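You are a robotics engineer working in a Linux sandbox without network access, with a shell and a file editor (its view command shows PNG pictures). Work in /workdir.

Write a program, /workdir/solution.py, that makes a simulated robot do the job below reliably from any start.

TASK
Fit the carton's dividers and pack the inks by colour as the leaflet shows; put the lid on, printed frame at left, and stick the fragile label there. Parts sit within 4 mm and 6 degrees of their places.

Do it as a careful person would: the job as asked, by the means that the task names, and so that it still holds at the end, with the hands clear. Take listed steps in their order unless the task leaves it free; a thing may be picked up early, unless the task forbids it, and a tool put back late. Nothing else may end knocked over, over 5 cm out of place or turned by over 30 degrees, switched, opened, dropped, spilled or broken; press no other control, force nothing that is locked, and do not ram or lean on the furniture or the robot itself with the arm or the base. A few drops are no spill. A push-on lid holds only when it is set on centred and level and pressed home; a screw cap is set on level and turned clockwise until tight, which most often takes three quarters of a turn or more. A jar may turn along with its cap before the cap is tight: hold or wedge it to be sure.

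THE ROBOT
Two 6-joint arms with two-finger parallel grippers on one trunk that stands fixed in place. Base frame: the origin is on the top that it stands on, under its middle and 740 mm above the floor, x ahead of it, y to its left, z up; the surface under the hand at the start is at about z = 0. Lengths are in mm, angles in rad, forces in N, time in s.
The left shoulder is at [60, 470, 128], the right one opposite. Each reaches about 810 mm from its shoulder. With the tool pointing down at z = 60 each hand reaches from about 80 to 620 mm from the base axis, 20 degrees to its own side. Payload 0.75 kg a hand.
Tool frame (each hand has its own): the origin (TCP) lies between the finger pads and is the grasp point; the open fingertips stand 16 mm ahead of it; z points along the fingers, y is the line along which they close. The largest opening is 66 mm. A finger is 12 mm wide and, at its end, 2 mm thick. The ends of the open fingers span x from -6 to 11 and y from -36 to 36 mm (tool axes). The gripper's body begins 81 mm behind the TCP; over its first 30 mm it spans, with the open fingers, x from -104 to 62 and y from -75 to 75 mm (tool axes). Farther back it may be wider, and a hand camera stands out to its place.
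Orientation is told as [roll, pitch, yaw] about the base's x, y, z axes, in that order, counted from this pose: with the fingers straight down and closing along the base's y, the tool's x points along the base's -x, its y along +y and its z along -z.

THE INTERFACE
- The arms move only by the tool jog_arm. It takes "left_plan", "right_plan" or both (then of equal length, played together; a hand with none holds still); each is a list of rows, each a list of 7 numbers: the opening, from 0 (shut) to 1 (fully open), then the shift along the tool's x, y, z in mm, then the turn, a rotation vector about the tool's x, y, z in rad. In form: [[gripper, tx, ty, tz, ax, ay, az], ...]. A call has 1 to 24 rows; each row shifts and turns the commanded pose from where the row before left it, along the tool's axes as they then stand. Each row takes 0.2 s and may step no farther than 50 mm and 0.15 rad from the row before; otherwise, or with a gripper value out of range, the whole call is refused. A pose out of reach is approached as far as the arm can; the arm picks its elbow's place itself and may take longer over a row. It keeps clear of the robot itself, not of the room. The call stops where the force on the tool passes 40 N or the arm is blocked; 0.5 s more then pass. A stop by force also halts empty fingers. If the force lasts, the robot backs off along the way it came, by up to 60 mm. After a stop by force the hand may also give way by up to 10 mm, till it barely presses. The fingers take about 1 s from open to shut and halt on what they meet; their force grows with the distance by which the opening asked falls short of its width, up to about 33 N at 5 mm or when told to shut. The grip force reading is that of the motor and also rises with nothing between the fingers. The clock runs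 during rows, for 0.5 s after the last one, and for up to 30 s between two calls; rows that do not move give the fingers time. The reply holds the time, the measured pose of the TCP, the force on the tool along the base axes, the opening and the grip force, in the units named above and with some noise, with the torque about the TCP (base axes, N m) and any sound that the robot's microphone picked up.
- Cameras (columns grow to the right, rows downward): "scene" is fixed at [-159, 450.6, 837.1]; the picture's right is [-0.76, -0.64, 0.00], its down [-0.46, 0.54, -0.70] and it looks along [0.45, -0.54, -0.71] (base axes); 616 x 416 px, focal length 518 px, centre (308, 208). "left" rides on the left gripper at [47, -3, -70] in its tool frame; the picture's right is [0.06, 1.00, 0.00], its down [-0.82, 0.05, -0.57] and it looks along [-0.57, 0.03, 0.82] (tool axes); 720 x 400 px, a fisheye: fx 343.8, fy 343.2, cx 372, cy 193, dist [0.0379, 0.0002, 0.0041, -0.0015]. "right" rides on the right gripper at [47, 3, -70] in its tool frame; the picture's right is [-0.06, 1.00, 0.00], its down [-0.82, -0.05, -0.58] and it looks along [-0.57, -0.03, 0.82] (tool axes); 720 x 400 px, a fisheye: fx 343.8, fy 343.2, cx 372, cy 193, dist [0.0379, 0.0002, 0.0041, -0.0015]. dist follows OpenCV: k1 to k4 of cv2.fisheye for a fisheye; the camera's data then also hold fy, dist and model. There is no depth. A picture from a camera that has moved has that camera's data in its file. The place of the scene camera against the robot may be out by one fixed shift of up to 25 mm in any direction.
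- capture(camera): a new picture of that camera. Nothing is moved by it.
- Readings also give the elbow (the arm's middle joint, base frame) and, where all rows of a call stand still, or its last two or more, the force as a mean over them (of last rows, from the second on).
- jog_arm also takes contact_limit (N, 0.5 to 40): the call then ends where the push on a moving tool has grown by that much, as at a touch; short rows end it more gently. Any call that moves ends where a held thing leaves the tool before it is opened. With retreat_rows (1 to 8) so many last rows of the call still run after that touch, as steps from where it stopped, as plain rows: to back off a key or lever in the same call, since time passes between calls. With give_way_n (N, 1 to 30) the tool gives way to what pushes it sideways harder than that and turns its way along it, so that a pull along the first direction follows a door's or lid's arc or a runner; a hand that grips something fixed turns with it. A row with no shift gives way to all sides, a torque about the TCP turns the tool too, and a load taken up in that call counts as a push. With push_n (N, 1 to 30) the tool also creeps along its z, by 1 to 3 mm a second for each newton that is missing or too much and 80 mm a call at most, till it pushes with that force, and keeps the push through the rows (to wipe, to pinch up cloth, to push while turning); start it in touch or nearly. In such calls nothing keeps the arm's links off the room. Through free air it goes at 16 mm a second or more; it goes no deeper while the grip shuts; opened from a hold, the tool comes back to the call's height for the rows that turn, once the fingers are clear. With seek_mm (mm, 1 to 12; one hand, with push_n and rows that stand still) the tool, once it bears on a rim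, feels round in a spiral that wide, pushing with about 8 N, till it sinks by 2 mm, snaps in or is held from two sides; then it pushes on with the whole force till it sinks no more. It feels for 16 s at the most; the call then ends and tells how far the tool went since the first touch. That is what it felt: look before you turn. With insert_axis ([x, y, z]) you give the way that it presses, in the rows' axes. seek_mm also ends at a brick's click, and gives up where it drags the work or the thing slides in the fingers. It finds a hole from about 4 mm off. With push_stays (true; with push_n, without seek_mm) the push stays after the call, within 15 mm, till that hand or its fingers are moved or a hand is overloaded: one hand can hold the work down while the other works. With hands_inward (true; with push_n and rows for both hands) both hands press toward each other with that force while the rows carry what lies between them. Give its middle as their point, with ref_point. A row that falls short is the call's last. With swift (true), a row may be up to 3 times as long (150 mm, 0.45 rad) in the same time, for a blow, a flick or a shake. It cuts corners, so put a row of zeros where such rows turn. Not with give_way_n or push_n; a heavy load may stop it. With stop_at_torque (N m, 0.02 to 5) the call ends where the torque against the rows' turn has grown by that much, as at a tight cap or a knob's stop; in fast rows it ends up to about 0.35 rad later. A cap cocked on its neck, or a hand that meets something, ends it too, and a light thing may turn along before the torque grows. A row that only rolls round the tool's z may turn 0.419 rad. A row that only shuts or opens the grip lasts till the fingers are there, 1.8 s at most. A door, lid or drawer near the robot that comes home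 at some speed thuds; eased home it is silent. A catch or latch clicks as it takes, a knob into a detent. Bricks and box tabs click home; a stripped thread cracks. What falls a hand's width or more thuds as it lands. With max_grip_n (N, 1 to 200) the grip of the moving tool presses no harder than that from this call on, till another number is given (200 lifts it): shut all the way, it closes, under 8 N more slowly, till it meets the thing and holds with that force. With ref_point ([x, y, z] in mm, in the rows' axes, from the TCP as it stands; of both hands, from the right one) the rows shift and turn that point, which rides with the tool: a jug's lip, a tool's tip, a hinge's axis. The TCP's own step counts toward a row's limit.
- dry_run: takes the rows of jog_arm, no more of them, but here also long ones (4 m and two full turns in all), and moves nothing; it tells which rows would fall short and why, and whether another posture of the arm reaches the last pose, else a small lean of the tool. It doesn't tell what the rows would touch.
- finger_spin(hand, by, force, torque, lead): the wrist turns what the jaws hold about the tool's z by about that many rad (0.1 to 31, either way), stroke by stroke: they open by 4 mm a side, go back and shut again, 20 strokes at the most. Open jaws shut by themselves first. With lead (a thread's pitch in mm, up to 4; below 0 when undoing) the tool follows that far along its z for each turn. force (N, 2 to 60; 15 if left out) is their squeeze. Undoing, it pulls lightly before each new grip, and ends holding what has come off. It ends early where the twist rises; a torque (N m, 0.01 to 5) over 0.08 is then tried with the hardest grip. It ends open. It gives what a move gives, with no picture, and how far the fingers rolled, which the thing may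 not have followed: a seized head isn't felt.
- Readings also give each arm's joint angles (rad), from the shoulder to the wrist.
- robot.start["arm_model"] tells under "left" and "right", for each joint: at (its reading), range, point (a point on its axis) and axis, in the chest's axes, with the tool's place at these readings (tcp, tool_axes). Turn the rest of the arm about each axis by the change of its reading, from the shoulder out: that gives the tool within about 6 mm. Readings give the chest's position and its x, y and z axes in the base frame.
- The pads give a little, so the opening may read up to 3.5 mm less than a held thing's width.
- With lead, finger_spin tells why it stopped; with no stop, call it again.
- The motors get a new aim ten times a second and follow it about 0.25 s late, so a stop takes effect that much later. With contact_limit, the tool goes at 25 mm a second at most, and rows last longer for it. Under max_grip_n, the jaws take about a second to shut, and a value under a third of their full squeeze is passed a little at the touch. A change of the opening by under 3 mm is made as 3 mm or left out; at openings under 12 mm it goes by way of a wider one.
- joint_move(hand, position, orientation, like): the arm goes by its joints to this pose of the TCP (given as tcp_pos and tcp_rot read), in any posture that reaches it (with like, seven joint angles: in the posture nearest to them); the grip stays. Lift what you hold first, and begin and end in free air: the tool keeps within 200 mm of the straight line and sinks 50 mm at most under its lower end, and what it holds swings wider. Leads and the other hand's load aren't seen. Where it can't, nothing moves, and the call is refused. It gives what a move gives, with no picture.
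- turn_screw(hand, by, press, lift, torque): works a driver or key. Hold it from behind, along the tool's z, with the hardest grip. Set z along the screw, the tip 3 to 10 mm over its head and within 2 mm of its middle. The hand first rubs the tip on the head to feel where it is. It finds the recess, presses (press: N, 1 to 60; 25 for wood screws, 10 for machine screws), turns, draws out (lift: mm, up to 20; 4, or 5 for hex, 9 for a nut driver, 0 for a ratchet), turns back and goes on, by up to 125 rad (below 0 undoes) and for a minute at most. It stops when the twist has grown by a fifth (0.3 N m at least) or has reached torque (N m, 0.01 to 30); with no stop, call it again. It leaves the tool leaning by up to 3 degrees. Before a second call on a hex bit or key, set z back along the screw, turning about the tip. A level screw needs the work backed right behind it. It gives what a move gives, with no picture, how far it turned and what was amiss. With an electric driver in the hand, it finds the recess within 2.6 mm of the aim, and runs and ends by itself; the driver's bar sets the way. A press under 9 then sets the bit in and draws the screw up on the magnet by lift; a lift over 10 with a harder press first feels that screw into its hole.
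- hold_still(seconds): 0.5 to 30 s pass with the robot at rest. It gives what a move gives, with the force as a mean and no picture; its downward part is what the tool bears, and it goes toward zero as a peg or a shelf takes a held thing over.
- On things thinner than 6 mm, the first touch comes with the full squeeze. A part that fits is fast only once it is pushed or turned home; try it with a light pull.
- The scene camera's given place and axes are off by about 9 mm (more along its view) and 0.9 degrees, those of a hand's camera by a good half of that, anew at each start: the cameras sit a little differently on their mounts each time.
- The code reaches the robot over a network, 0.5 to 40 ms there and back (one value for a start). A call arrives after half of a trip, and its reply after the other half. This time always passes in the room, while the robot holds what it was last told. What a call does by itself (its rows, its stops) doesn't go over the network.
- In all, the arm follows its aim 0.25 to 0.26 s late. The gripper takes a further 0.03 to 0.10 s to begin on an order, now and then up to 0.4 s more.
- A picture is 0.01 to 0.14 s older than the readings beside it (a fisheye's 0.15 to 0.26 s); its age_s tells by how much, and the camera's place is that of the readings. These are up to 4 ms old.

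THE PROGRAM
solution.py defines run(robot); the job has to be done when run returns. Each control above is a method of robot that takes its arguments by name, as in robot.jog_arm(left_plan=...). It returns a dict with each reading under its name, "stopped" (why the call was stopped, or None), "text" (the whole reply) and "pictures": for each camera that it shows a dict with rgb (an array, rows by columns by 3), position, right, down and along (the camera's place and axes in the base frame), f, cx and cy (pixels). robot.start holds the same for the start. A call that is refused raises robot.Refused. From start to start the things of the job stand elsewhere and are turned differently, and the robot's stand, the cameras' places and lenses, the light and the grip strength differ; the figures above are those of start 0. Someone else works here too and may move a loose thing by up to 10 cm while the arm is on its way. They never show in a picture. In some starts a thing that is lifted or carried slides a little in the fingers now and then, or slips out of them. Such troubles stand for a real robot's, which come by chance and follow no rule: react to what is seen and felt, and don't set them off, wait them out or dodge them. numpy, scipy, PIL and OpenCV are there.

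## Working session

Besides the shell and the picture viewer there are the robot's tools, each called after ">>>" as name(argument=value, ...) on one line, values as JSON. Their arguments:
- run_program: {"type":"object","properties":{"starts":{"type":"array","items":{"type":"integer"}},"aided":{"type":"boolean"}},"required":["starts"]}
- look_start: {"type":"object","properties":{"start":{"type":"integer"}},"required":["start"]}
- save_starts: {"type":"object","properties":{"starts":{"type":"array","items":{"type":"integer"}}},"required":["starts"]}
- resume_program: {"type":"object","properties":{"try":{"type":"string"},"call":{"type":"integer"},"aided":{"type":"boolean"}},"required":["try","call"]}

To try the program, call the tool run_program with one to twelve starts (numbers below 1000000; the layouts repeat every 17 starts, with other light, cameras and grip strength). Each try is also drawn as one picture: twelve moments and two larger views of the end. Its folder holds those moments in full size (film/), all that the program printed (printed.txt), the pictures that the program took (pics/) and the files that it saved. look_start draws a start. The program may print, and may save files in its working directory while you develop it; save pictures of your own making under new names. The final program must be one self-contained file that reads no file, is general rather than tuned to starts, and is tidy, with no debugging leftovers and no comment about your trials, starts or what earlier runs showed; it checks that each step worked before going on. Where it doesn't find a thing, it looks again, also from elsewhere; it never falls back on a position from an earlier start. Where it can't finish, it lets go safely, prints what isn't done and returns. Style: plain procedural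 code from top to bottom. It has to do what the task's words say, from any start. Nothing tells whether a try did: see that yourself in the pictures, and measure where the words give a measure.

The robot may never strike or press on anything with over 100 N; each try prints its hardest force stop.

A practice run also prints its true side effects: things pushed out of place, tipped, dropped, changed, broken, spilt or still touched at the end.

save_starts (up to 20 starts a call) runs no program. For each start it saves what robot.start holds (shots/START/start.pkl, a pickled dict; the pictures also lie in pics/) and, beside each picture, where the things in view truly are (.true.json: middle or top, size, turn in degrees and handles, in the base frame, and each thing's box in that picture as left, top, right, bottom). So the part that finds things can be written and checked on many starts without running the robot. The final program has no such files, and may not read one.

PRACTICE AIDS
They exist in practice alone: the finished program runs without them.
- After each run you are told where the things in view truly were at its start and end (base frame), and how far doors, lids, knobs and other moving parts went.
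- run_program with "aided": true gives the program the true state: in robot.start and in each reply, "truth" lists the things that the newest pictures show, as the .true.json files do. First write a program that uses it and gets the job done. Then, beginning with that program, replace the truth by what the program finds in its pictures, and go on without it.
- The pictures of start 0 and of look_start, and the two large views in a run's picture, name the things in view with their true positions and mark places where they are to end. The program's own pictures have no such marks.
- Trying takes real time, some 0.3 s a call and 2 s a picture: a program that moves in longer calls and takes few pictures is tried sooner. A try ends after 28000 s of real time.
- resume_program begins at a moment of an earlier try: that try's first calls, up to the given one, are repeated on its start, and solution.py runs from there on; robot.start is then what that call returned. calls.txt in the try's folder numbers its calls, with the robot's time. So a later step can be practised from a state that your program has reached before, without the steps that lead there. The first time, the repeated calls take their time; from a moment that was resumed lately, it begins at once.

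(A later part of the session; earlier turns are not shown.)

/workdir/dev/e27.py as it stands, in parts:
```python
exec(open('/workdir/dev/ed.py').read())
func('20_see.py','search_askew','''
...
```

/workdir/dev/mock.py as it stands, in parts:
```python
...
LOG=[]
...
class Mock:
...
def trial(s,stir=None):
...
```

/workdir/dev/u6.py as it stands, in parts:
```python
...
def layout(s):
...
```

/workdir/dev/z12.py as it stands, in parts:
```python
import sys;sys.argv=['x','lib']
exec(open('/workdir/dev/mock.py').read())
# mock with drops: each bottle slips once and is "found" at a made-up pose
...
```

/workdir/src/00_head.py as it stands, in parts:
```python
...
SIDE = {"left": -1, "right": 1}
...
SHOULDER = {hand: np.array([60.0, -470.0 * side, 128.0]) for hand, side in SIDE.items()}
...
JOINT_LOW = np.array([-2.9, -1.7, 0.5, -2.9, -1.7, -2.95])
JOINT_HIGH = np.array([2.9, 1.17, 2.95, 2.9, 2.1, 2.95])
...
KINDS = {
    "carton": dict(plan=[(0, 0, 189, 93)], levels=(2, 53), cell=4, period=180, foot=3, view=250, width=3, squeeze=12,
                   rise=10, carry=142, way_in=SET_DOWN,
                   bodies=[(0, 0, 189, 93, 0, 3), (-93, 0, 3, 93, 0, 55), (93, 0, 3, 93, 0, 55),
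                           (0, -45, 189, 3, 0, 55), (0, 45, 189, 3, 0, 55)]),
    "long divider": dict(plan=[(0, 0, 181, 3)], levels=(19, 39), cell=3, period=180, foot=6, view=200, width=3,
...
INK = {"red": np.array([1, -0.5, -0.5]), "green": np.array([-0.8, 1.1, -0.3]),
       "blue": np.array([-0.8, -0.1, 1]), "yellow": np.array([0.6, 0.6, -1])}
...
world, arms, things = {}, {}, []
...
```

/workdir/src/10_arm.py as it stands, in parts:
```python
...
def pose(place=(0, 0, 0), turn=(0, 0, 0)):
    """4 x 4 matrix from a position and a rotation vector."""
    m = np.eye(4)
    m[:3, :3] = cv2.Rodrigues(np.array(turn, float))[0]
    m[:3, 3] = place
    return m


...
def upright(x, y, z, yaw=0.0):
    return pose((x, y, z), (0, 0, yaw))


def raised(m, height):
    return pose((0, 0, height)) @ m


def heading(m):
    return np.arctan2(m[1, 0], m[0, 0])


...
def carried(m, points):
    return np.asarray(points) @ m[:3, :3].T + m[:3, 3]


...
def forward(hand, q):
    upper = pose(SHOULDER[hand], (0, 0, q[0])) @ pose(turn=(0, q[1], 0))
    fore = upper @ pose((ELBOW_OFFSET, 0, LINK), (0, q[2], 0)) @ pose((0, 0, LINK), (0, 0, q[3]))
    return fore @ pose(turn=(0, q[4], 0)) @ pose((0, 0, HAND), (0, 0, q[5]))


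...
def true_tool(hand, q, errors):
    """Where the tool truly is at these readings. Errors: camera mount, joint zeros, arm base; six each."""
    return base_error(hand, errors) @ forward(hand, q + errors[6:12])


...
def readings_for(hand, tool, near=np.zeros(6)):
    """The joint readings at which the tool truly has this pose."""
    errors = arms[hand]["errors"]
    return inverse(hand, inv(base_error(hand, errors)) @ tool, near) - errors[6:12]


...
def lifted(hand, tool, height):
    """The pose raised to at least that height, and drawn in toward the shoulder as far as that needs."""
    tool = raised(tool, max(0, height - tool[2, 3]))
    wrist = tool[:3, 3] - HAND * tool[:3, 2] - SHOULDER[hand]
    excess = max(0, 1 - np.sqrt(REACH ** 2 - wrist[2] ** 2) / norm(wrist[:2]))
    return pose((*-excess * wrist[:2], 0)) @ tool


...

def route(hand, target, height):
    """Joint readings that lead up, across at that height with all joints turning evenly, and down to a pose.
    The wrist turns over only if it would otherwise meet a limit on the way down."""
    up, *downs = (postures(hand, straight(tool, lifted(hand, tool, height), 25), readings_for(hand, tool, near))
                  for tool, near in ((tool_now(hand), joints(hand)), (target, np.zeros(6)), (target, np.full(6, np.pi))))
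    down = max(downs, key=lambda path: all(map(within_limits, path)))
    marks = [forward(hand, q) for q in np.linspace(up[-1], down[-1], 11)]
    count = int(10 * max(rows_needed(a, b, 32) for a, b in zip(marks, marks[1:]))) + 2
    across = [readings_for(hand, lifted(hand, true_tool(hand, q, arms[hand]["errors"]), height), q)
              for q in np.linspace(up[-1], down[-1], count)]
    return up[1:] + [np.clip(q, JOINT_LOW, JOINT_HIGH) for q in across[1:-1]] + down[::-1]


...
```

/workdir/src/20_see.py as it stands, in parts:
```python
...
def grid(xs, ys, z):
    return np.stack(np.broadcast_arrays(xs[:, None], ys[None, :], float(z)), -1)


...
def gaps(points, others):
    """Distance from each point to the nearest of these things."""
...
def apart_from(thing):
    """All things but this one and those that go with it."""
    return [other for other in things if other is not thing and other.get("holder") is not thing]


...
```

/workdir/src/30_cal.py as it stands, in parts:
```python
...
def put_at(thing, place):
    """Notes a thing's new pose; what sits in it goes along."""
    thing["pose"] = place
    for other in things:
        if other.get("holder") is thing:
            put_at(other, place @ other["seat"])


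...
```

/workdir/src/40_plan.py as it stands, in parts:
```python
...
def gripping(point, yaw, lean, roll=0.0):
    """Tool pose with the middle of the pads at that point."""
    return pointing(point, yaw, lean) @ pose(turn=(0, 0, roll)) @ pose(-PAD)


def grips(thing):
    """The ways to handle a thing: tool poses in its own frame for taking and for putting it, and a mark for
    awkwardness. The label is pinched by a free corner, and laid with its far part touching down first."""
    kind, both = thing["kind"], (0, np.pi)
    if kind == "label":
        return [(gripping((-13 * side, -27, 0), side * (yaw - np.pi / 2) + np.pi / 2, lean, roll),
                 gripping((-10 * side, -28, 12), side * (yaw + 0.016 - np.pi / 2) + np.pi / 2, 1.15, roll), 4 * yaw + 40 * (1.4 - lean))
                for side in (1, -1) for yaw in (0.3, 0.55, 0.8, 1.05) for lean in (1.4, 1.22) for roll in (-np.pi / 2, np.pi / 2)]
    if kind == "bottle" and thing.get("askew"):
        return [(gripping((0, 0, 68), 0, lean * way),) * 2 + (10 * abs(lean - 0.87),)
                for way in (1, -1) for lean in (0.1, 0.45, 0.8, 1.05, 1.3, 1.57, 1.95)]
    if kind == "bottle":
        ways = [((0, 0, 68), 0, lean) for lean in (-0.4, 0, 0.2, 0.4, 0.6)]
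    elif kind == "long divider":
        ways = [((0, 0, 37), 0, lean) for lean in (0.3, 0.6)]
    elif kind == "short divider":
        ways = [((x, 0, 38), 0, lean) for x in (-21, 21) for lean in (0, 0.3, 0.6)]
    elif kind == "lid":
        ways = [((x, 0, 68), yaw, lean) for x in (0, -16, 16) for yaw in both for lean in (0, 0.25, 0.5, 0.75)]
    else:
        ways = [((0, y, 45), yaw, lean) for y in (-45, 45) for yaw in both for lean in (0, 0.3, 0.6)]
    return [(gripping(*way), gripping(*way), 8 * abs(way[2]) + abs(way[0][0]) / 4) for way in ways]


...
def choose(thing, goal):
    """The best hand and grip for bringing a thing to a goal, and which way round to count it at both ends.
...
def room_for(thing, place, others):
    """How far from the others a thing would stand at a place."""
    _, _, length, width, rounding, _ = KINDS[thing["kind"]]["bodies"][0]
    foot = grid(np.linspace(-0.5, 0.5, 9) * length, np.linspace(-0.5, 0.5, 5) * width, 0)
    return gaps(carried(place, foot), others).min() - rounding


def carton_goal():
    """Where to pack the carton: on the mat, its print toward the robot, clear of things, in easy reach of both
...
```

View /workdir/runs/038_start91/film.png

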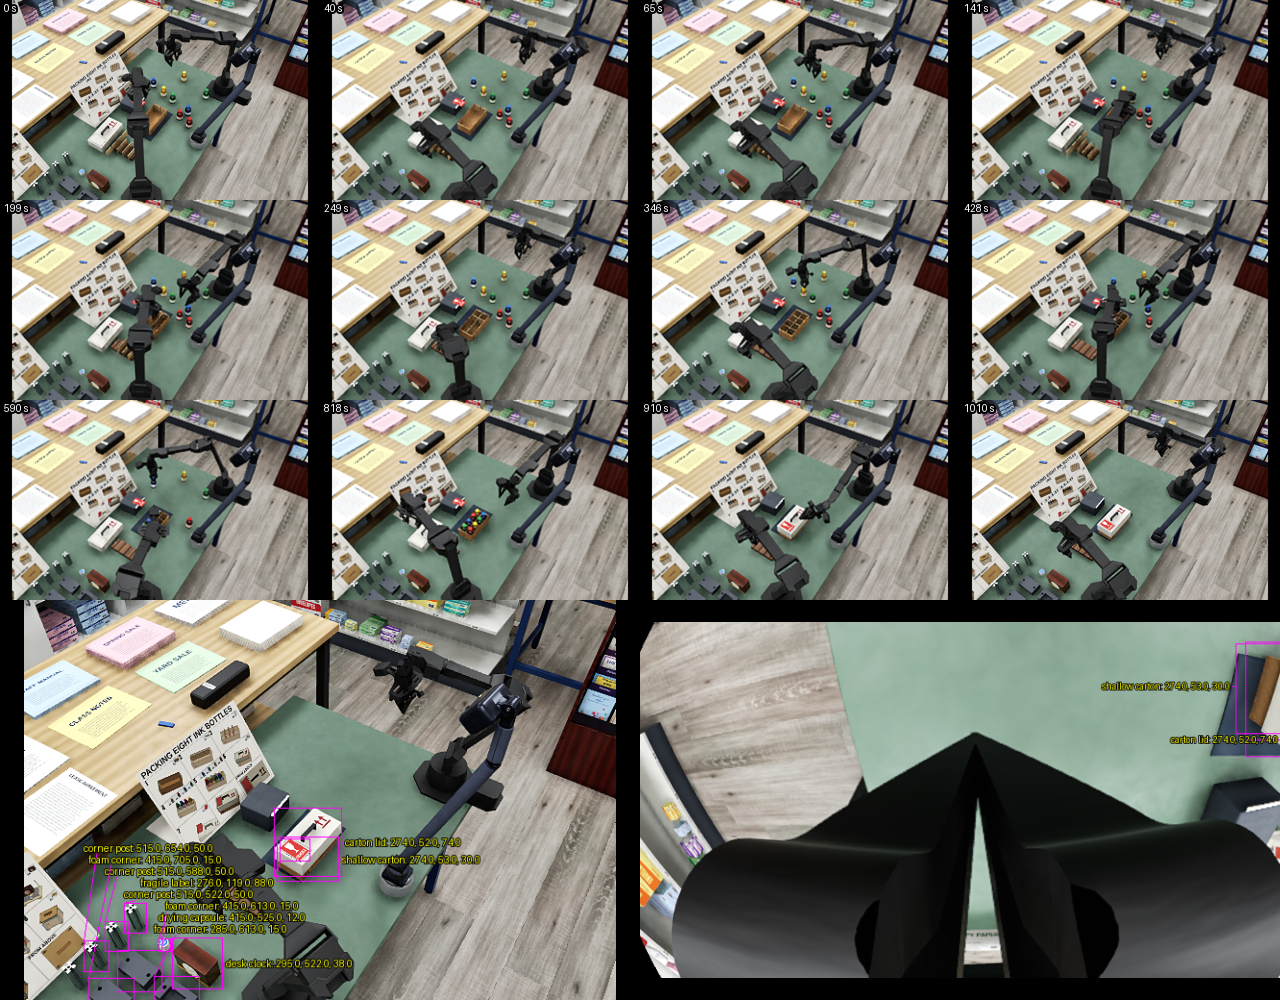

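```bash
cd /workdir && cat dev/mock.py; ls dev; ls runs/038_start80 | grep -v "^k" ; ls runs/038_start80/film; python3 -c "import pyflakes; print(pyflakes.__version__)"; python3 -c "import pycodestyle"
```

```text
"""Kinematic mock: runs the real program logic with perfect vision, reports near misses of hands / held things."""
import sys
ARG=sys.argv[1:]
__name__='x';exec(open('/workdir/dev/u6.py').read());exec(open('/workdir/src/90_run.py').read())
LOG=[]
def log(*a):
    if str(a[0]).strip()[:4] in('NOTE','STUC','RETA','MOVE','BLOC','STOP'): LOG.append(' '.join(str(x) for x in a)[:70])
keep=probe=dump=checkpoint=truth_dump=dev_start=lambda *a:None
class Mock:
    class Refused(Exception): pass
    def __init__(s):
        s.q={h:np.array([0,-.05,1.45,0,1.77,0]) for h in SIDE};s.aim={h:forward(h,s.q[h]) for h in SIDE};s.op={h:66. for h in SIDE};s.t=0;s.near={}
        s.start=s.reply()
    def reply(s):
        r=dict(stopped=None,text='',clock=s.t)
        for h,side in SIDE.items():
            T=forward(h,s.q[h])@pointing((0,0,0),0)
            r.update({h+'_tcp_pos':T[:3,3],h+'_tcp_rot':Rotation.from_matrix(T[:3,:3]).as_euler('xyz'),h+'_opening':s.op[h],h+'_joint angles':np.insert(s.q[h]*[side,1,1,side,1,side],2,0)})
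        return r
    def note(s,k,v):
        if v<s.near.get(k,(99,))[0]: s.near[k]=(v,s.t,[f.name for f in __import__('traceback').extract_stack() if f.name in('look_at','watch','close_on','bring','lower','park','let_go','stick_label','rub_down','take')][-1:])
    def check(s,h):
        T=forward(h,s.q[h]);p=arms[h]['holds'];c,r=hand_balls(T,s.op[h])
        for o in things:
            if o['kind'] not in KINDS or (p and o is p['thing']) or o is world.get('busy'): continue
            s.note(h[0]+' hand/'+o.get('name',o['kind'])[:12],np.min(gaps(c,[o])-r))
            if p and o['kind'] in('bottle','feeder','trunk','lid') and 'holder' not in o or p and o['kind']=='feeder' and p['thing']['kind']!='label':
                s.note(p['thing']['kind']+'/'+o['kind'],room_for(p['thing'],T@p['held'],[o]) if p['thing']['kind']!='bottle' else gaps(carried(T@p['held'],np.c_[19*np.cos(np.arange(8)*.785),19*np.sin(np.arange(8)*.785),np.zeros(8)]),[o]).min()-.01)
        s.note('hands',hand_gap(T,forward(OTHER[h],s.q[OTHER[h]]),30))
        s.note('leaflet',np.min(600+.4*c[:,2]-c[:,0]-r+np.maximum(c[:,2]-r-260,0)*9))
    def jog_arm(s,left_plan=None,right_plan=None,**o):
        h,rows=('left',left_plan) if left_plan else('right',right_plan)
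        assert 1<=len(rows)<=24
        for row in rows:
            assert norm(row[1:4])<=50 and norm(row[4:])<=.15 and 0<=row[0]<=1,row
            s.aim[h]=s.aim[h]@pose(row[1:4],row[4:]);q=inverse(h,s.aim[h],s.q[h]);s.t+=.2
            if np.any(q<JOINT_LOW-.2)|np.any(q>JOINT_HIGH+.13) or distance(forward(h,q),s.aim[h])>3: LOG.append('LIMIT %s %s'%(h,q.round(1)));s.aim[h]=forward(h,s.q[h]);break
            s.q[h]=q-lead(h,q,arms[h]['way']);p=arms[h]['holds']
            s.op[h]=row[0]*66 if row[0] else KINDS[p['thing']['kind']]['width'] if p else KINDS[world['busy']['kind']]['width'] if o else s.op[h] if s.op[h]<24 else 0
            s.check(h)
        s.t+=.5
        return s.reply()
    def joint_move(s,hand,position,orientation,like):
        side=SIDE[hand];s.q[hand]=np.array(like)[[0,1,3,4,5,6]]*[side,1,1,side,1,side];s.aim[hand]=forward(hand,s.q[hand]+lead(hand,s.q[hand],np.sign(s.q[hand]-arms[hand]['at'])));return s.reply()
def capture(hand): return dict(hand=hand,q=joints(hand))
develop=lambda s:s
refresh=lambda *a:True
def is_still_there(hand,thing):
    world['busy']=thing
    if thing['kind']=='label': watch(OTHER[hand],thing['pose'][:3,3],220)
    return True
measure_held=measure_label=lambda *a:None
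def is_seated(hand,thing,base,within=4,degrees=6): look_at(hand,base);return True
def trial(s,stir=None):
    layout(s);LOG.clear()
    for t in things:
        if t['kind']=='carton': t['seen by']='left'
    L=[t for t in things if 'divider' in t['kind']];things[:]=[t for t in things if 'divider' not in t['kind']]+sorted(L,key=lambda t:-t['pose'][0,3])
    if stir: stir()
    global survey
    survey=lambda:world.update(dbg=0) or world['carton'].update(print=0) or world['lid'].update(print=0)
    m=Mock();run(m)
    print(s,'%.0fs'%m.t,LOG[:6],' '.join('[%s %.0f@%.0f %s]'%(k,v[0],v[1],''.join(v[2])) for k,v in m.near.items() if v[0]<(0 if 'hand/' in k else 6) and not any(x in k for x in('hand/short','hand/long','hand/shallow','hand/fragile','hand/rack'))))
if ARG and ARG[0]!='lib':
    for s in ARG: trial(int(s))
__pycache__
base.py
build.sh
cal9.pkl
chk.py
crop.py
e1.py
e2.py
e20.py
e21.py
e22.py
e23.py
e24.py
e25.py
e26.py
e27.py
e3.py
e4.py
e5.py
e6.py
e7.py
ed.py
fing.pkl
fits.pkl
fk0.py
k.py
lg.sh
mock.py
mont.py
off.py
overview.py
rec.py
sol_031.py
sol_032.py
sol_036.py
sol_038.py
sum.py
t1.py
t2.py
t3.py
t4.py
t5.py
t6.py
t7.py
t8.py
t9.py
u1.py
u2.py
u3.py
u4.py
u5.py
u6.py
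u7.py
u8.py
vis.py
w1.py
x1.py
x10.py
x11.py
x12.py
x13.py
x14.py
x2.py
x3.py
x4.py
x5.py
x8.py
x9.py
xb.py
y1.py
y10.py
y11.py
y12.py
y13.py
y14.py
y15.py
y16.py
y17.py
y18.py
y19.py
y2.py
y20.py
y3.py
y4.py
y5.py
y6.py
y7.py
y8.py
y9.py
z1.py
z10.py
z11.py
z12.py
z13.py
z14.py
z15.py
z16.py
z17.py
z2.py
z3.py
z4.py
z5.py
z6.py
z7.py
z8.py
z9.py
calls.txt
data.pkl
film
film.png
log.txt
pics
printed.txt
solution.py
state_bottles.pkl
state_dividers.pkl
state_lid.pkl
state_survey.pkl
00_0s.png
01_41s.png
02_65s.png
03_142s.png
04_183s.png
05_253s.png
06_319s.png
07_442s.png
08_545s.png
09_754s.png
10_881s.png
11_1003s.pngTraceback (most recent call last):
  File "<string>", line 1, in <module>
    import pyflakes; print(pyflakes.__version__)
    ^^^^^^^^^^^^^^^
ModuleNotFoundError: No module named 'pyflakes'
Traceback (most recent call last):
  File "<string>", line 1, in <module>
    import pycodestyle
ModuleNotFoundError: No module named 'pycodestyle'
```

```bash
cd /workdir && cat dev/u6.py; cat dev/u7.py | head -40; cat dev/u8.py | head -40; ls shots | head -50 | tr '\n' ' '; cat dev/mont.py
```

```text
exec(open('/workdir/dev/off.py').read())
for f in ('40_plan','50_do','60_label','95_dev'): exec(open(f'/workdir/src/{f}.py').read())
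import json
FIX={0:(585,292,-162),1:(515,334,109),2:(586,238,-29),3:(555,230,-98),5:(543,136,158),7:(488,373,27),9:(569,391,-13),11:(472,246,100),12:(572,364,137),13:(569,191,-165),16:(470,283,11)}
def layout(s):
    T={}
    for f in glob.glob(f'/workdir/shots/{s}/pics/*.true.json'):
        for t in json.load(open(f))['things']: T[t['name'],tuple(t['centre'])]=t
    things[:]=[dict(kind='trunk',pose=np.eye(4))];world.clear()
    for t in T.values():
        n=t['name'];P=upright(*t['centre'][:2],t['foot_top_z'][0],np.radians(t['yaw']))
        k={'shallow carton':'carton','carton lid':'lid','fragile label':'label'}.get(n,'bottle' if 'ink' in n else n)
        if k in KINDS: things.append(dict(kind=k,name=n,colour=n.split()[0],pose=P));world[k]=things[-1]
    L=world['long divider']['pose'];things.append(dict(kind='rack',pose=L));world['rack']=things[-1];world['mat']=dict(kind='mat',pose=upright(L[0,3]-72,L[1,3]-250,0,np.pi/2))
    things.append(dict(kind='feeder',holder=world['label'],seat=upright(0,46,-75)));world['feeder']=things[-1];put_at(world['label'],world['label']['pose'])
    for h in SIDE: arms[h]=dict(errors=np.zeros(18))
def d(p): return 'NONE' if 'hand' not in p else '%s%.0f/%.1f'%(p['hand'][0],p['mark'],np.arccos(-p['grip'][2,2]))
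if __name__=='__main__':
  for s in map(int,sys.argv[1:]) if sys.argv[1:] else range(17):
    try: layout(s)
    except KeyError as e: print(s,'no',e);continue
    t0=time.time();c=world['carton'];g=carton_goal();t0=time.time()-t0;o=[d(choose(c,g))];put_at(c,g)
    def go(t,seat):
        p=choose(t,g@seat);o.append(d(p))
        if 'hand' not in p:
            t1=time.time()
            try: P=stopover(t,g@seat);o.append(d(choose(t,P)));t['pose']=P;o.append('%s %.0fs %s'%(P[:2,3],time.time()-t1,d(choose(t,g@seat))))
            except Stuck: o.append('STUCK')
        t.update(holder=c,seat=seat,pose=g@seat)
    go(world['long divider'],upright(0,0,3))
    for t,x in zip([t for t in things if t['kind']=='short divider'],(45,0,-45)): go(t,upright(x,0,3,np.pi/2))
    o.append('|');n=len(o)
    for row,y in((BACK_ROW,.5),(FRONT_ROW,-.5)):
        for k in(3,2,1,0):
            L=[t for t in things if t['kind']=='bottle' and t['colour']==row[k] and 'holder' not in t]
            if L: go(L[0],upright((k-1.5)*45,y*45,3))
    o[n:]=[''.join(x[0] for x in o[n:]),min(o[n:],key=lambda x:float(x[1:].split('/')[0]) if '/' in x and x[0] in 'lr' else -99),'|']
    if 'lid' in world:
        go(world['lid'],upright(0,0,34));p=choose(world['label'],label_goal(world['lid']));o.append(d(p))
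        if 'hand' in p: o.append('az %.2f'%np.arctan2(p['grip'][1,2],p['grip'][0,2]))
    print(s,g[:2,3],'%.0fs'%t0,*o)
import sys
__name__='x';exec(open('/workdir/dev/u6.py').read())
for s in range(17):
    try: layout(s)
    except KeyError as e: print(s,'no',e);continue
    o=[]
    for t in things:
        if t['kind'] in('bottle','lid','carton'):
            dd=min(norm(t['pose'][:2,3]-SHOULDER[h][:2]) for h in SIDE)
            if dd<230:o.append('%s %s %.0f'%(t['name'][:6],t['pose'][:2,3].round(),dd))
    print(s,o)
import sys
__name__='x';exec(open('/workdir/dev/u6.py').read())
layout(13)
t=[t for t in things if t['kind']=='bottle' and norm(t['pose'][:2,3]-(102,-345))<5][0]
others=[o for o in things if o is not t]
R=[]
for lean in (-.6,-.4,-.2,0,.2,.4,.6,.8):
  for k in range(18):
    tool=t['pose']@upright(0,0,0,k*np.pi/9)@gripping((0,0,68),0,lean)
    q=readings_for('right',tool)
    if not within_limits(q): continue
    c,r=hand_balls(tool,47)
    g=gaps(c,[GUARD])-r
    R.append((g.min(),g.argmin(),np.min(gaps(c,others)-r),lean,np.degrees(heading(tool)+np.pi),q))
np.set_printoptions(precision=2,suppress=True)
for x in sorted(R,key=lambda x:-x[0])[:25]: print('%.0f ball %d room %.0f lean %.1f yaw %.0f'%x[:5],x[5])
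import pickle
M=pickle.load(open('runs/027_start30/map.pkl','rb'))
B=[m for m in M if m[0]=='base']
print(len(B), sum(m[3] is None for m in B))
for m in B:
    tool=forward('right',m[2][-1]);p=tool[:3,3];rr=norm(p[:2]-(60,-470));az=np.arctan2(p[1]+470,p[0]-60)
    if abs(p[2]-76)<2 and 115<rr<150:
        n=len(m[2]);zs=None if m[3] is None else forward('right',m[2][min(m[3]-1,n-1)])[2,3]
        print('r %.0f az %.2f relyaw %.0f lean %.1f'%(rr,az,np.degrees(wrapped(heading(tool)+np.pi-az)),np.arccos(-tool[2,2])),zs and round(zs),m[4] and m[4][-22:])
0 1 10 11 12 13 14 15 16 2 3 4 5 6 7 8 9 import sys, cv2, numpy as np
# usage: mont.py out scale cols rot files...
out,scale,cols,rot=sys.argv[1],float(sys.argv[2]),int(sys.argv[3]),int(sys.argv[4])
ims=[]
for f in sys.argv[5:]:
    im=cv2.imread(f)
    if rot and 'scene' not in f: im=im[::-1,::-1].copy()
    im=cv2.resize(im,None,fx=scale,fy=scale,interpolation=cv2.INTER_CUBIC if scale>1 else cv2.INTER_AREA)
    cv2.putText(im,f.split('/')[-1],(3,14),0,0.5,(255,0,255),1)
    ims.append(im)
H=max(i.shape[0] for i in ims);W=max(i.shape[1] for i in ims)
ims=[cv2.copyMakeBorder(i,0,H-i.shape[0],0,W-i.shape[1],0) for i in ims]
while len(ims)%cols: ims.append(np.zeros_like(ims[0]))
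cv2.imwrite(out,np.vstack([np.hstack(ims[k:k+cols]) for k in range(0,len(ims),cols)]))
```

```bash
cd /workdir && cat > dev/v1.py <<'EOF'
import sys
__name__='x';exec(open('/workdir/dev/u6.py').read())
np.set_printoptions(precision=0,suppress=True,linewidth=200)
B=[]
for s in range(17):
    try: layout(s)
    except KeyError as e: print(s,'no',e);continue
    m=world['mat']['pose'][:2,3]
    f=lambda k:(np.r_[world[k]['pose'][:2,3]-m,np.degrees(heading(world[k]['pose']))] if k in world else None)
    bs=[t for t in things if t['kind']=='bottle']
    B+=[np.r_[b['pose'][:2,3],b['pose'][:2,3]-m] for b in bs]
    rm=lambda t:min(room_for(t,t['pose'],[o for o in apart_from(t) if o['kind']!='trunk']),99)
    print(s,m,'C',f('carton'),'%.0f'%rm(world['carton']),'Lb',f('label'),'Lid',f('lid'),'%.0f'%(rm(world['lid']) if 'lid' in world else -1),len(bs),np.sort([rm(b) for b in bs])[:3],min(room_for(b,b['pose'],[things[0]]) for b in bs).round())
B=np.array(B);print(B.min(0),B.max(0))
EOF
python3 dev/v1.py; time python3 dev/mock.py 3
```

```text
0 [300. -15.] C [ -28.  -72. -169.] 47 Lb [142.   3. -86.] Lid [ 285.  307. -162.] 98 8 [45. 45. 61.] 25.0
1 [300. -15.] C [-9.  8. 85.] 33 Lb [ 134.   84. -110.] Lid [215. 349. 109.] 86 8 [33. 41. 41.] 78.0
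2 [ 300. -115.] C [   7.  -73. -166.] 18 Lb [148.  -7. -89.] Lid [286. 353. -29.] 99 8 [33. 33. 38.] 81.0
3 [300. -65.] C [ -7.   4. -90.] 64 Lb [144. -68. -82.] Lid [255. 295. -98.] 99 8 [45. 63. 63.] 56.0
4 [300.  35.] C [ -16.   -7. -165.] 6 Lb [130. -23. -92.] Lid [167. 300. -91.] 27 8 [43. 57. 58.] 43.0
5 [ 300. -115.] C [-15.  79. -94.] 33 Lb [128.  42. -89.] Lid [243. 251. 158.] 45 8 [38. 38. 44.] 79.0
6 [300.  35.] C [  3.  -6. -89.] 42 Lb [130. -41. -86.] Lid [167. 238. -87.] 26 8 [28. 28. 45.] 43.0
7 [250.  35.] C [43. 19. 96.] 16 Lb [150. -25. -90.] Lid [238. 338.  27.] 53 8 [50. 50. 60.] 64.0
8 [300.  35.] C [  3. -14. -93.] 29 Lb [115. -23. -92.] Lid [166. 268. -98.] 21 8 [33. 35. 35.] 110.0
9 [300.  35.] C [-10. -67. -26.] 36 Lb [143.  13. -95.] Lid [269. 356. -13.] 88 8 [30. 30. 41.] 92.0
10 [300.  35.] C [  -6.  -77. -178.] 25 Lb [150. -25. -90.] Lid [197. 343. -82.] 66 8 [29. 33. 33.] 122.0
11 [300. -15.] C [ 16. -53. -43.] 20 Lb [150. -25. -90.] Lid [172. 261. 100.] 30 8 [49. 49. 53.] 92.0
12 [300.  35.] C [ -10.    5. -174.] 19 Lb [138.  39. -82.] Lid [272. 329. 137.] 93 8 [30. 30. 48.] 73.0
13 [ 300. -115.] C [ 43. -12.  92.] 16 Lb [ 143. -136.  -87.] Lid [ 269.  306. -165.] 83 8 [37. 37. 42.] 43.0
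14 [300.  35.] C [ 6. 24. 98.] 22 Lb [120. -26. -88.] Lid [162. 298. -95.] 17 8 [32. 32. 47.] 56.0
15 [300.  35.] C [  1. -43. 175.] 10 Lb [145. -46. -87.] Lid [191. 341. -68.] 58 8 [21. 21. 53.] 100.0
16 [250. -15.] C [19. 14. 37.] 15 Lb [150. -25. -90.] Lid [220. 298.  11.] 35 8 [44. 44. 50.] 29.0
[  87. -552. -213. -456.] [554. 137. 254. 102.]
3 709s [] [l hand/carton lid -4@600 stick_label] [r hand/carton lid -4@630 rub_down]
real	0m16.629s
user	0m16.741s
sys	0m0.088s
```

```bash
cd /workdir && ls runs/038_start80/pics | head -30 | tr '\n' ' '; python3 - <<'EOF'
import cv2,glob,numpy as np
ims=[]
for s in range(80,92):
    im=cv2.imread('runs/038_start%d/film.png'%s)
    H=im.shape[0]
    c=im[690:870,110:330]
    ims.append(cv2.resize(c,None,fx=1.6,fy=1.6,interpolation=cv2.INTER_CUBIC))
cv2.imwrite('view/leaf80.png',np.vstack([np.hstack(ims[k:k+4]) for k in (0,4,8)]))
EOF
```

```text
000_left.json 000_left.png 000_right.json 000_right.png 000_scene.json 000_scene.png 005_left.json 005_left.png 007_left.json 007_left.png 010_left.json 010_left.png 012_left.json 012_left.png 015_left.json 015_left.png 019_left.json 019_left.png 021_left.json 021_left.png 024_left.json 024_left.png 028_right.json 028_right.png 030_right.json 030_right.png 033_right.json 033_right.png 035_right.json 035_right.png 
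```

View /workdir/view/leaf80.png

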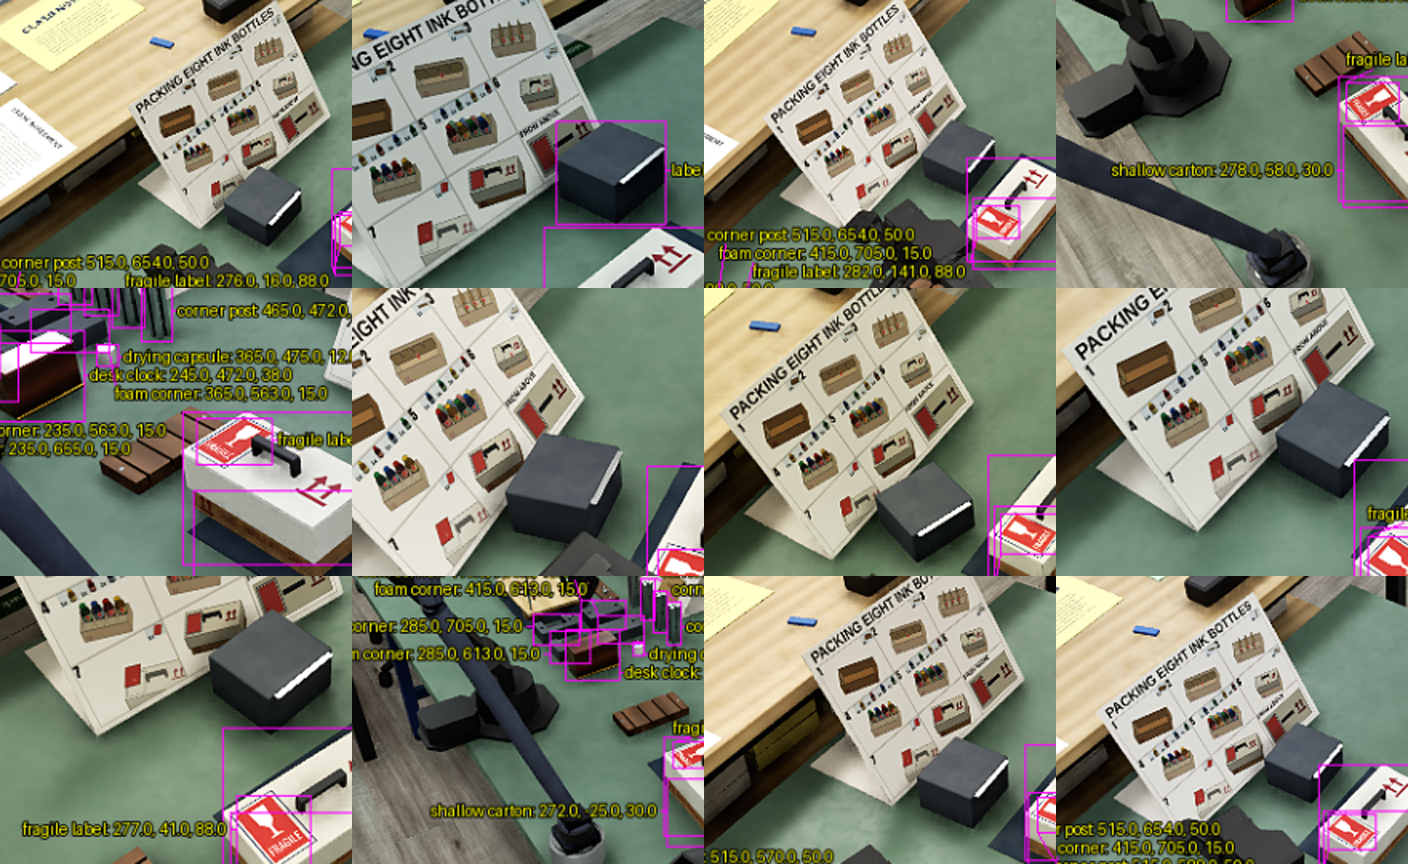

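```bash
cd /workdir && cat > dev/v2.py <<'EOF'
"""Kinematic mock on random layouts: v2.py first last"""
import sys
A=list(map(int,sys.argv[1:]));sys.argv=['x','lib']
exec(open('/workdir/dev/mock.py').read())
def layout(s):
    R=np.random.default_rng(s);U=R.uniform
    things[:]=[dict(kind='trunk',pose=np.eye(4))];world.clear()
    m=np.array([(300,35),(300,35),(300,-15),(300,-65),(300,-115),(250,35),(250,-15),(250,-65)][R.integers(8)])
    world['mat']=dict(kind='mat',pose=upright(*m,0,np.pi/2))
    L=upright(m[0]+72,m[1]+250,6,-np.pi/2)
    world['rack']=dict(kind='rack',pose=L);things.append(world['rack'])
    for _,y,l,_ in KINDS['rack']['plan']:
        k='long divider' if l>100 else 'short divider';things.append(dict(kind=k,name=k,colour='card',pose=L@upright(0,y,0)))
    P=upright(m[0]+U(115,150),m[1]+U(-140,90),75.3,np.radians(np.clip(R.normal(-90,8),-112,-70)))
    world['label']=dict(kind='label',name='fragile label',colour='red',pose=P);things.append(world['label'])
    things.append(dict(kind='feeder',holder=world['label'],seat=upright(0,46,-75)));world['feeder']=things[-1];put_at(world['label'],P)
    def add(k,name,colour,gen,room,extra=[]):
        t=dict(kind=k,name=name,colour=colour)
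        for _ in range(5000):
            t['pose']=gen()
            if room_for(t,t['pose'],things+extra)>room and all(room_for(o,o['pose'],[t])>room*.5 for o in things if o['kind']!='trunk'): break
        things.append(t);world[k]=t
    add('carton','shallow carton','card',lambda:upright(m[0]+U(-30,45),m[1]+U(-80,80),3,U(-np.pi,np.pi)),6)
    add('lid','carton lid','white',lambda:upright(m[0]+U(160,290),m[1]+U(235,360),0,U(-np.pi,np.pi)),17)
    for c in list(INK)*2: add('bottle',c+' ink',c,lambda:upright(U(85,530),m[1]+U(-460,105),0),21,[dict(world['mat']),dict(kind='guard',pose=np.eye(4))] if 0 else [dict(kind='mat',pose=world['mat']['pose'])])
    for h in SIDE: arms[h]=dict(errors=np.zeros(18))
if len(A)==2:
  for s in range(*A):
    try: trial(s)
    except Exception as e: print(s,'CRASH',repr(e))
    sys.stdout.flush()
EOF
export OMP_NUM_THREADS=1 OPENBLAS_NUM_THREADS=1
(timeout 560 python3 dev/v2.py 100 128 > /tmp/v2a.txt 2>&1 &) ; timeout 560 python3 dev/v2.py 200 228 > /tmp/v2b.txt 2>&1; sleep 5; cat /tmp/v2a.txt /tmp/v2b.txt | sed -E 's/\[[lr] hand\/carton lid -[0-9]@[0-9]+ (stick_label|rub_down)\]//g' | cut -c1-260
```

```text
100 687s []  
101 660s []  
102 676s [] [carton/feeder 5@18 bring]  
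103 715s []  
104 696s []  
105 692s []  
106 693s []  
107 704s []  [lid/feeder 0@521 bring] 
108 662s []  
Not done: lid, label - no grip reaches the carton lid
109 516s ['STUCK no grip reaches the carton lid'] 
110 725s []  
111 695s [] [leaflet -26@504 close_on]  
112 681s []  
113 703s []  
114 686s []  
115 679s []  [lid/feeder 2@514 bring] 
116 664s []  
117 708s []  
118 686s []  
119 682s [] [l hand/trunk -4@475 close_on]  
120 674s [] [carton/feeder 5@19 bring]  
121 642s []  [leaflet 4@465 close_on] 
122 686s []  
123 683s []  
124 686s []  
125 705s []  
126 674s []  
200 734s []  
201 684s []  
202 639s []  
203 722s []  
204 664s []  
205 684s []  
206 733s []  
207 680s []  
208 708s []  
209 658s []  
210 707s []  
211 697s []  [leaflet 0@509 close_on] 
212 695s []  
213 663s [] [leaflet -1@480 take]  
214 698s []  
215 681s []  
216 694s []  
217 698s []  
218 681s []  
219 659s []  
220 680s []  [lid/feeder 0@516 bring] 
221 657s []  
222 705s []  [l hand/feeder -1@572 take] 
223 713s [] [carton/feeder 5@19 bring]  [lid/feeder 6@546 bring] 
224 662s []  
225 680s []  
226 675s []  
227 708s []  [r hand/trunk -4@353 close_on] 
```

```bash
cd /workdir && cat > dev/v3.py <<'EOF'
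import sys
S=list(map(int,sys.argv[1:]));sys.argv=['x']
exec(open('/workdir/dev/v2.py').read())
np.set_printoptions(precision=0,suppress=True,linewidth=200)
for s in S:
    layout(s)
    f=lambda k:np.r_[world[k]['pose'][:2,3],np.degrees(heading(world[k]['pose']))]
    g=carton_goal();p=choose(world['lid'],raised(g,34))
    print(s,'mat',f('mat'),'C',f('carton'),'label',f('label'),'lid',f('lid'),'goal',g[:2,3],d(p), 'shoulder dist %.0f'%norm(world['lid']['pose'][:2,3]-SHOULDER['left'][:2]))
EOF
python3 dev/v3.py 109 111 107 220 115 211 213; python3 - <<'EOF'
import numpy as np
for p in [(585,292),(515,334),(586,238),(555,230),(543,136),(569,391),(572,364),(569,191)]: print(p, np.hypot(p[0]-60,p[1]-470).round())
EOF
```

```text
109 mat [ 300. -115.   90.] C [ 315. -164. -125.] label [ 444.  -82. -100.] lid [588. 185.  60.] goal [265. -35.] NONE shoulder dist 600
111 mat [300. -65.  90.] C [ 328. -128.  107.] label [421. -89. -95.] lid [ 586.  201. -109.] goal [265.   5.] l-9/0.8 shoulder dist 591
107 mat [300.  35.  90.] C [307. -33. -30.] label [432.  11. -76.] lid [589. 291. 114.] goal [265.  45.] l13/0.3 shoulder dist 558
220 mat [250. -15.  90.] C [243. -53. 121.] label [371.  51. -91.] lid [450. 317. 130.] goal [260. -25.] l21/0.3 shoulder dist 419
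115 mat [250.  35.  90.] C [220. -26.  45.] label [386.  20. -83.] lid [492. 377. 138.] goal [245. -35.] l21/0.3 shoulder dist 441
211 mat [300.  35.  90.] C [294. 114. 155.] label [428. -57. -87.] lid [560. 390. 177.] goal [265.  15.] l13/0.0 shoulder dist 506
213 mat [300.  35.  90.] C [300.  89. 125.] label [440. -12. -86.] lid [588. 370. -68.] goal [280.  55.] l15/0.0 shoulder dist 537
(585, 292) 554.0
(515, 334) 475.0
(586, 238) 575.0
(555, 230) 550.0
(543, 136) 587.0
(569, 391) 515.0
(572, 364) 523.0
(569, 191) 580.0
```

```bash
cd /workdir && cat > dev/v4.py <<'EOF'
"""held thing's clearance on the way: v4.py real|rand first last"""
import sys,traceback
MODE,S=sys.argv[1],range(*map(int,sys.argv[2:]));sys.argv=['x','lib'] if MODE=='real' else ['x']
exec(open('/workdir/dev/mock.py' if MODE=='real' else '/workdir/dev/v2.py').read())
def check(s,h):
    p=arms[h]['holds']
    if not p or 'bring' not in [f.name for f in traceback.extract_stack()]: return
    T=forward(h,s.q[h])@p['held'];t=p['thing'];k=t['kind']
    if norm((T-p['from'])[:2,3])<12: return
    _,_,l,w,r,_=KINDS[k]['bodies'][0]
    foot=carried(T,grid(np.linspace(-.5,.5,9)*(l+1.5*r),np.linspace(-.5,.5,5)*(w+1.5*r),0))
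    g=[(gaps(foot,[o]).min(),o['kind']) for o in apart_from(t)]
    v=min(g);key=k.split()[0]
    if v[0]<RES.get(key,(99,))[0]: RES[key]=(v[0],v[1][:6],np.degrees(np.arccos(min(1,T[2,2]))),foot[...,2].min())
Mock.check=check
for s in S:
    RES={}
    import io,contextlib
    with contextlib.redirect_stdout(io.StringIO()): trial(s)
    print(s,LOG[:2],' '.join('[%s %.0f %s tilt %.0f z %.0f]'%(k,*v) for k,v in RES.items() if v[0]<15),flush=True)
EOF
export OMP_NUM_THREADS=1 OPENBLAS_NUM_THREADS=1
(timeout 400 python3 dev/v4.py real 0 17 > /tmp/v2a.txt 2>&1 &) ; timeout 400 python3 dev/v4.py rand 100 124 > /tmp/v2b.txt 2>&1; sleep 3; cat /tmp/v2a.txt /tmp/v2b.txt
```

```text
0 [] [bottle 9 bottle tilt 17 z 93] [lid 12 bottle tilt 3 z 92]
1 [] [carton 15 bottle tilt 1 z 93] [bottle 14 bottle tilt 0 z 98] [lid 4 feeder tilt 10 z 79] [label 15 lid tilt 0 z 122]
2 [] [bottle 14 bottle tilt 0 z 98] [lid 14 bottle tilt 0 z 98]
3 [] [bottle 14 bottle tilt 0 z 98] [lid 13 bottle tilt 1 z 97]
4 [] [bottle 14 bottle tilt 0 z 98] [lid 13 bottle tilt 1 z 97]
5 [] [bottle 14 bottle tilt 0 z 98] [lid 14 bottle tilt 0 z 98]
6 [] [bottle 9 bottle tilt 18 z 93] [lid 14 bottle tilt 0 z 98]
7 [] [lid 13 bottle tilt 1 z 97]
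8 [] [lid 12 bottle tilt 1 z 96]
9 [] [bottle 14 bottle tilt 0 z 98] [lid 14 bottle tilt 0 z 98]
10 [] [bottle 15 bottle tilt 0 z 99] [lid 13 bottle tilt 1 z 96]
11 [] [bottle 9 bottle tilt 16 z 93] [lid 14 bottle tilt 0 z 98]
12 [] [bottle 14 bottle tilt 0 z 98] [lid 14 bottle tilt 0 z 98]
13 [] [bottle 13 bottle tilt 0 z 97] [lid 14 bottle tilt 0 z 98]
14 [] [bottle 12 bottle tilt 6 z 94] [lid 14 bottle tilt 0 z 98]
15 [] [bottle 14 bottle tilt 0 z 98] [lid 14 bottle tilt 0 z 98]
16 [] [bottle 14 bottle tilt 0 z 98] [lid 14 bottle tilt 0 z 98]
100 [] [lid 12 bottle tilt 2 z 93]
101 [] [bottle 13 bottle tilt 0 z 97] [lid 13 bottle tilt 0 z 97]
102 [] [bottle 14 bottle tilt 0 z 98] [lid 12 bottle tilt 1 z 96]
103 [] [bottle 14 bottle tilt 0 z 98] [lid 13 bottle tilt 0 z 97]
104 [] [bottle 14 bottle tilt 0 z 98] [lid 14 bottle tilt 0 z 98]
105 [] [lid 13 bottle tilt 0 z 97]
106 [] [bottle 10 bottle tilt 7 z 94] [lid 12 bottle tilt 1 z 95]
107 [] [bottle 11 bottle tilt 7 z 94] [lid 0 feeder tilt 18 z 70]
108 [] [bottle 14 bottle tilt 0 z 98] [lid 12 bottle tilt 2 z 94]
109 ['STUCK no grip reaches the carton lid'] [bottle 14 bottle tilt 0 z 98]
110 [] [bottle 14 bottle tilt 0 z 98] [lid 7 feeder tilt 9 z 82]
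111 [] [carton 11 label tilt 1 z 86] [bottle 14 bottle tilt 0 z 98] [lid 14 bottle tilt 0 z 98]
112 [] [bottle 14 bottle tilt 0 z 98] [lid 13 bottle tilt 0 z 97]
113 [] [bottle 15 bottle tilt 1 z 99] [lid 14 bottle tilt 0 z 98]
114 [] [bottle 10 bottle tilt 9 z 94] [lid 12 bottle tilt 2 z 94]
115 [] [lid 2 feeder tilt 12 z 77]
116 [] [bottle 14 bottle tilt 0 z 98] [lid 13 bottle tilt 1 z 96]
117 [] [bottle 10 bottle tilt 8 z 94] [lid 12 bottle tilt 2 z 94]
118 [] [bottle 14 bottle tilt 0 z 98] [lid 13 bottle tilt 0 z 97]
119 [] [bottle 14 bottle tilt 0 z 98] [lid 14 bottle tilt 0 z 98]
120 [] [carton 3 label tilt 1 z 80] [bottle 14 bottle tilt 0 z 98] [lid 14 bottle tilt 0 z 98]
121 [] [lid 14 bottle tilt 0 z 98]
122 [] [bottle 14 bottle tilt 0 z 98] [lid 14 bottle tilt 0 z 98]
123 [] [lid 14 bottle tilt 0 z 98]
```

```bash
cd /workdir && cp -r src src_038 && cat dev/ed.py && python3 - <<'EOF'
exec(open('/workdir/dev/ed.py').read())
import re
p='/workdir/src/10_arm.py';s=open(p).read()
old='''    across = [readings_for(hand, lifted(hand, true_tool(hand, q, arms[hand]["errors"]), height), q)
              for q in np.linspace(up[-1], down[-1], count)]
    return up[1:] + [np.clip(q, JOINT_LOW, JOINT_HIGH) for q in across[1:-1]] + down[::-1]
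'''
new='''    across = []
    for q in np.linspace(up[-1], down[-1], count)[1:-1]:
        tool = true_tool(hand, q, arms[hand]["errors"])
        across.append(readings_for(hand, lifted(hand, tool, height + droop(hand, tool)), q).clip(JOINT_LOW, JOINT_HIGH))
    return up[1:] + across + down[::-1]
'''
assert old in s;s=s.replace(old,new)
old='def route(hand, target, height):'
new='''def droop(hand, tool):
    """How far the lowest corner of a held thing hangs under the middle of its foot, with the tool at that pose."""
    plan = arms[hand]["holds"]
    if not plan:
        return 0
    _, _, length, width, rounding, _ = KINDS[plan["thing"]["kind"]]["bodies"][0]
    return np.abs((tool @ plan["held"])[2, :2]) @ (length / 2 + rounding, width / 2 + rounding)


'''+old
s=s.replace(old,new);open(p,'w').write(s)
p='/workdir/src/40_plan.py';s=open(p).read()
old='''    return [(gripping(*way), gripping(*way), 8 * abs(way[2]) + abs(way[0][0]) / 4) for way in ways]
'''
new='''    found = [(gripping(*way), gripping(*way), 8 * abs(way[2]) + abs(way[0][0]) / 4) for way in ways]
    if kind == "lid":
        found += [(gripping((0, 0, 68), yaw + roll, 0.17, roll), gripping((0, 0, 68), yaw, 0), 30)
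                  for yaw in both for roll in (-np.pi / 2, np.pi / 2)]
    return found
'''
assert old in s;s=s.replace(old,new)
old='''awkwardness. The label is pinched by a free corner, and laid with its far part touching down first."""'''
new='''awkwardness. The label is pinched by a free corner, and laid with its far part touching down first.
    A lid at the end of the reach may be taken with the fingers leaning across its handle."""'''
assert old in s;s=s.replace(old,new);open(p,'w').write(s)
EOF
export OMP_NUM_THREADS=1 OPENBLAS_NUM_THREADS=1
python3 dev/v3.py 109 111; (timeout 400 python3 dev/v4.py real 0 17 > /tmp/v2a.txt 2>&1 &) ; timeout 400 python3 dev/v4.py rand 106 124 > /tmp/v2b.txt 2>&1; sleep 3; cat /tmp/v2a.txt /tmp/v2b.txt
```

```text
def sub(f,a,b):
    f='/workdir/src/'+f;s=open(f).read(); assert s.count(a)==1,(f,a,s.count(a)); open(f,'w').write(s.replace(a,b))
def func(f,name,new):
    import re
    f='/workdir/src/'+f;s=open(f).read();a=s.index('def %s('%name);m=re.search(r'\n\n\n(?=\S)',s[a:]);b=a+m.start() if m else len(s.rstrip('\n'))
    open(f,'w').write(s[:a]+new.strip('\n')+s[b:] if new else s[:a]+s[b:].lstrip('\n'))
109 mat [ 300. -115.   90.] C [ 315. -164. -125.] label [ 444.  -82. -100.] lid [588. 185.  60.] goal [265. -35.] l-28/0.2 shoulder dist 600
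111 mat [300. -65.  90.] C [ 328. -128.  107.] label [421. -89. -95.] lid [ 586.  201. -109.] goal [265.   5.] l-9/0.8 shoulder dist 591
0 [] [bottle 13 bottle tilt 3 z 96] [lid 14 bottle tilt 0 z 98]
1 [] [carton 15 bottle tilt 1 z 93] [bottle 14 bottle tilt 0 z 98] [lid 14 bottle tilt 0 z 98] [label 15 lid tilt 0 z 122]
2 [] [bottle 14 bottle tilt 0 z 98] [lid 14 bottle tilt 0 z 98]
3 [] [bottle 14 bottle tilt 0 z 98] [lid 14 bottle tilt 1 z 98]
4 [] [bottle 14 bottle tilt 0 z 98] [lid 14 bottle tilt 0 z 98]
5 [] [bottle 14 bottle tilt 0 z 98] [lid 14 bottle tilt 0 z 98]
6 [] [bottle 14 bottle tilt 0 z 98] [lid 14 bottle tilt 0 z 98]
7 [] [lid 14 bottle tilt 0 z 98]
8 [] [lid 14 bottle tilt 0 z 98]
9 [] [bottle 14 bottle tilt 0 z 98] [lid 14 bottle tilt 0 z 98]
10 [] [bottle 15 bottle tilt 0 z 99] [lid 14 bottle tilt 1 z 98]
11 [] [bottle 14 bottle tilt 0 z 98] [lid 14 bottle tilt 0 z 98]
12 [] [bottle 14 bottle tilt 0 z 98] [lid 14 bottle tilt 0 z 98]
13 [] [bottle 13 bottle tilt 0 z 97] [lid 14 bottle tilt 0 z 98]
14 [] [bottle 14 bottle tilt 0 z 98] [lid 14 bottle tilt 0 z 98]
15 [] [bottle 14 bottle tilt 0 z 98] [lid 14 bottle tilt 0 z 98]
16 [] [bottle 14 bottle tilt 0 z 98] [lid 14 bottle tilt 0 z 98]
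106 [] [bottle 13 bottle tilt 5 z 97] [lid 14 bottle tilt 0 z 98]
107 [] [bottle 13 bottle tilt 2 z 96] [lid 14 bottle tilt 0 z 98]
108 [] [bottle 14 bottle tilt 0 z 98] [lid 14 bottle tilt 0 z 98]
109 [] [bottle 14 bottle tilt 0 z 98] [lid 14 bottle tilt 0 z 98]
110 [] [bottle 14 bottle tilt 0 z 98] [lid 14 bottle tilt 0 z 98]
111 [] [carton 11 label tilt 1 z 86] [bottle 14 bottle tilt 0 z 98] [lid 14 bottle tilt 0 z 98]
112 [] [bottle 14 bottle tilt 0 z 98] [lid 14 bottle tilt 0 z 98]
113 [] [bottle 15 bottle tilt 1 z 99] [lid 14 bottle tilt 0 z 98]
114 [] [bottle 14 bottle tilt 5 z 97] [lid 14 bottle tilt 0 z 98]
115 [] [lid 14 bottle tilt 0 z 98]
116 [] [bottle 14 bottle tilt 0 z 98] [lid 14 bottle tilt 0 z 98]
117 [] [bottle 14 bottle tilt 8 z 98] [lid 14 bottle tilt 0 z 98]
118 [] [bottle 14 bottle tilt 0 z 98] [lid 13 bottle tilt 0 z 97]
119 [] [bottle 14 bottle tilt 0 z 98] [lid 14 bottle tilt 0 z 98]
120 [] [carton 3 label tilt 1 z 80] [bottle 14 bottle tilt 0 z 98] [lid 14 bottle tilt 0 z 98]
121 [] [lid 14 bottle tilt 0 z 98]
122 [] [bottle 14 bottle tilt 0 z 98] [lid 14 bottle tilt 0 z 98]
123 [] [lid 14 bottle tilt 0 z 98]
```

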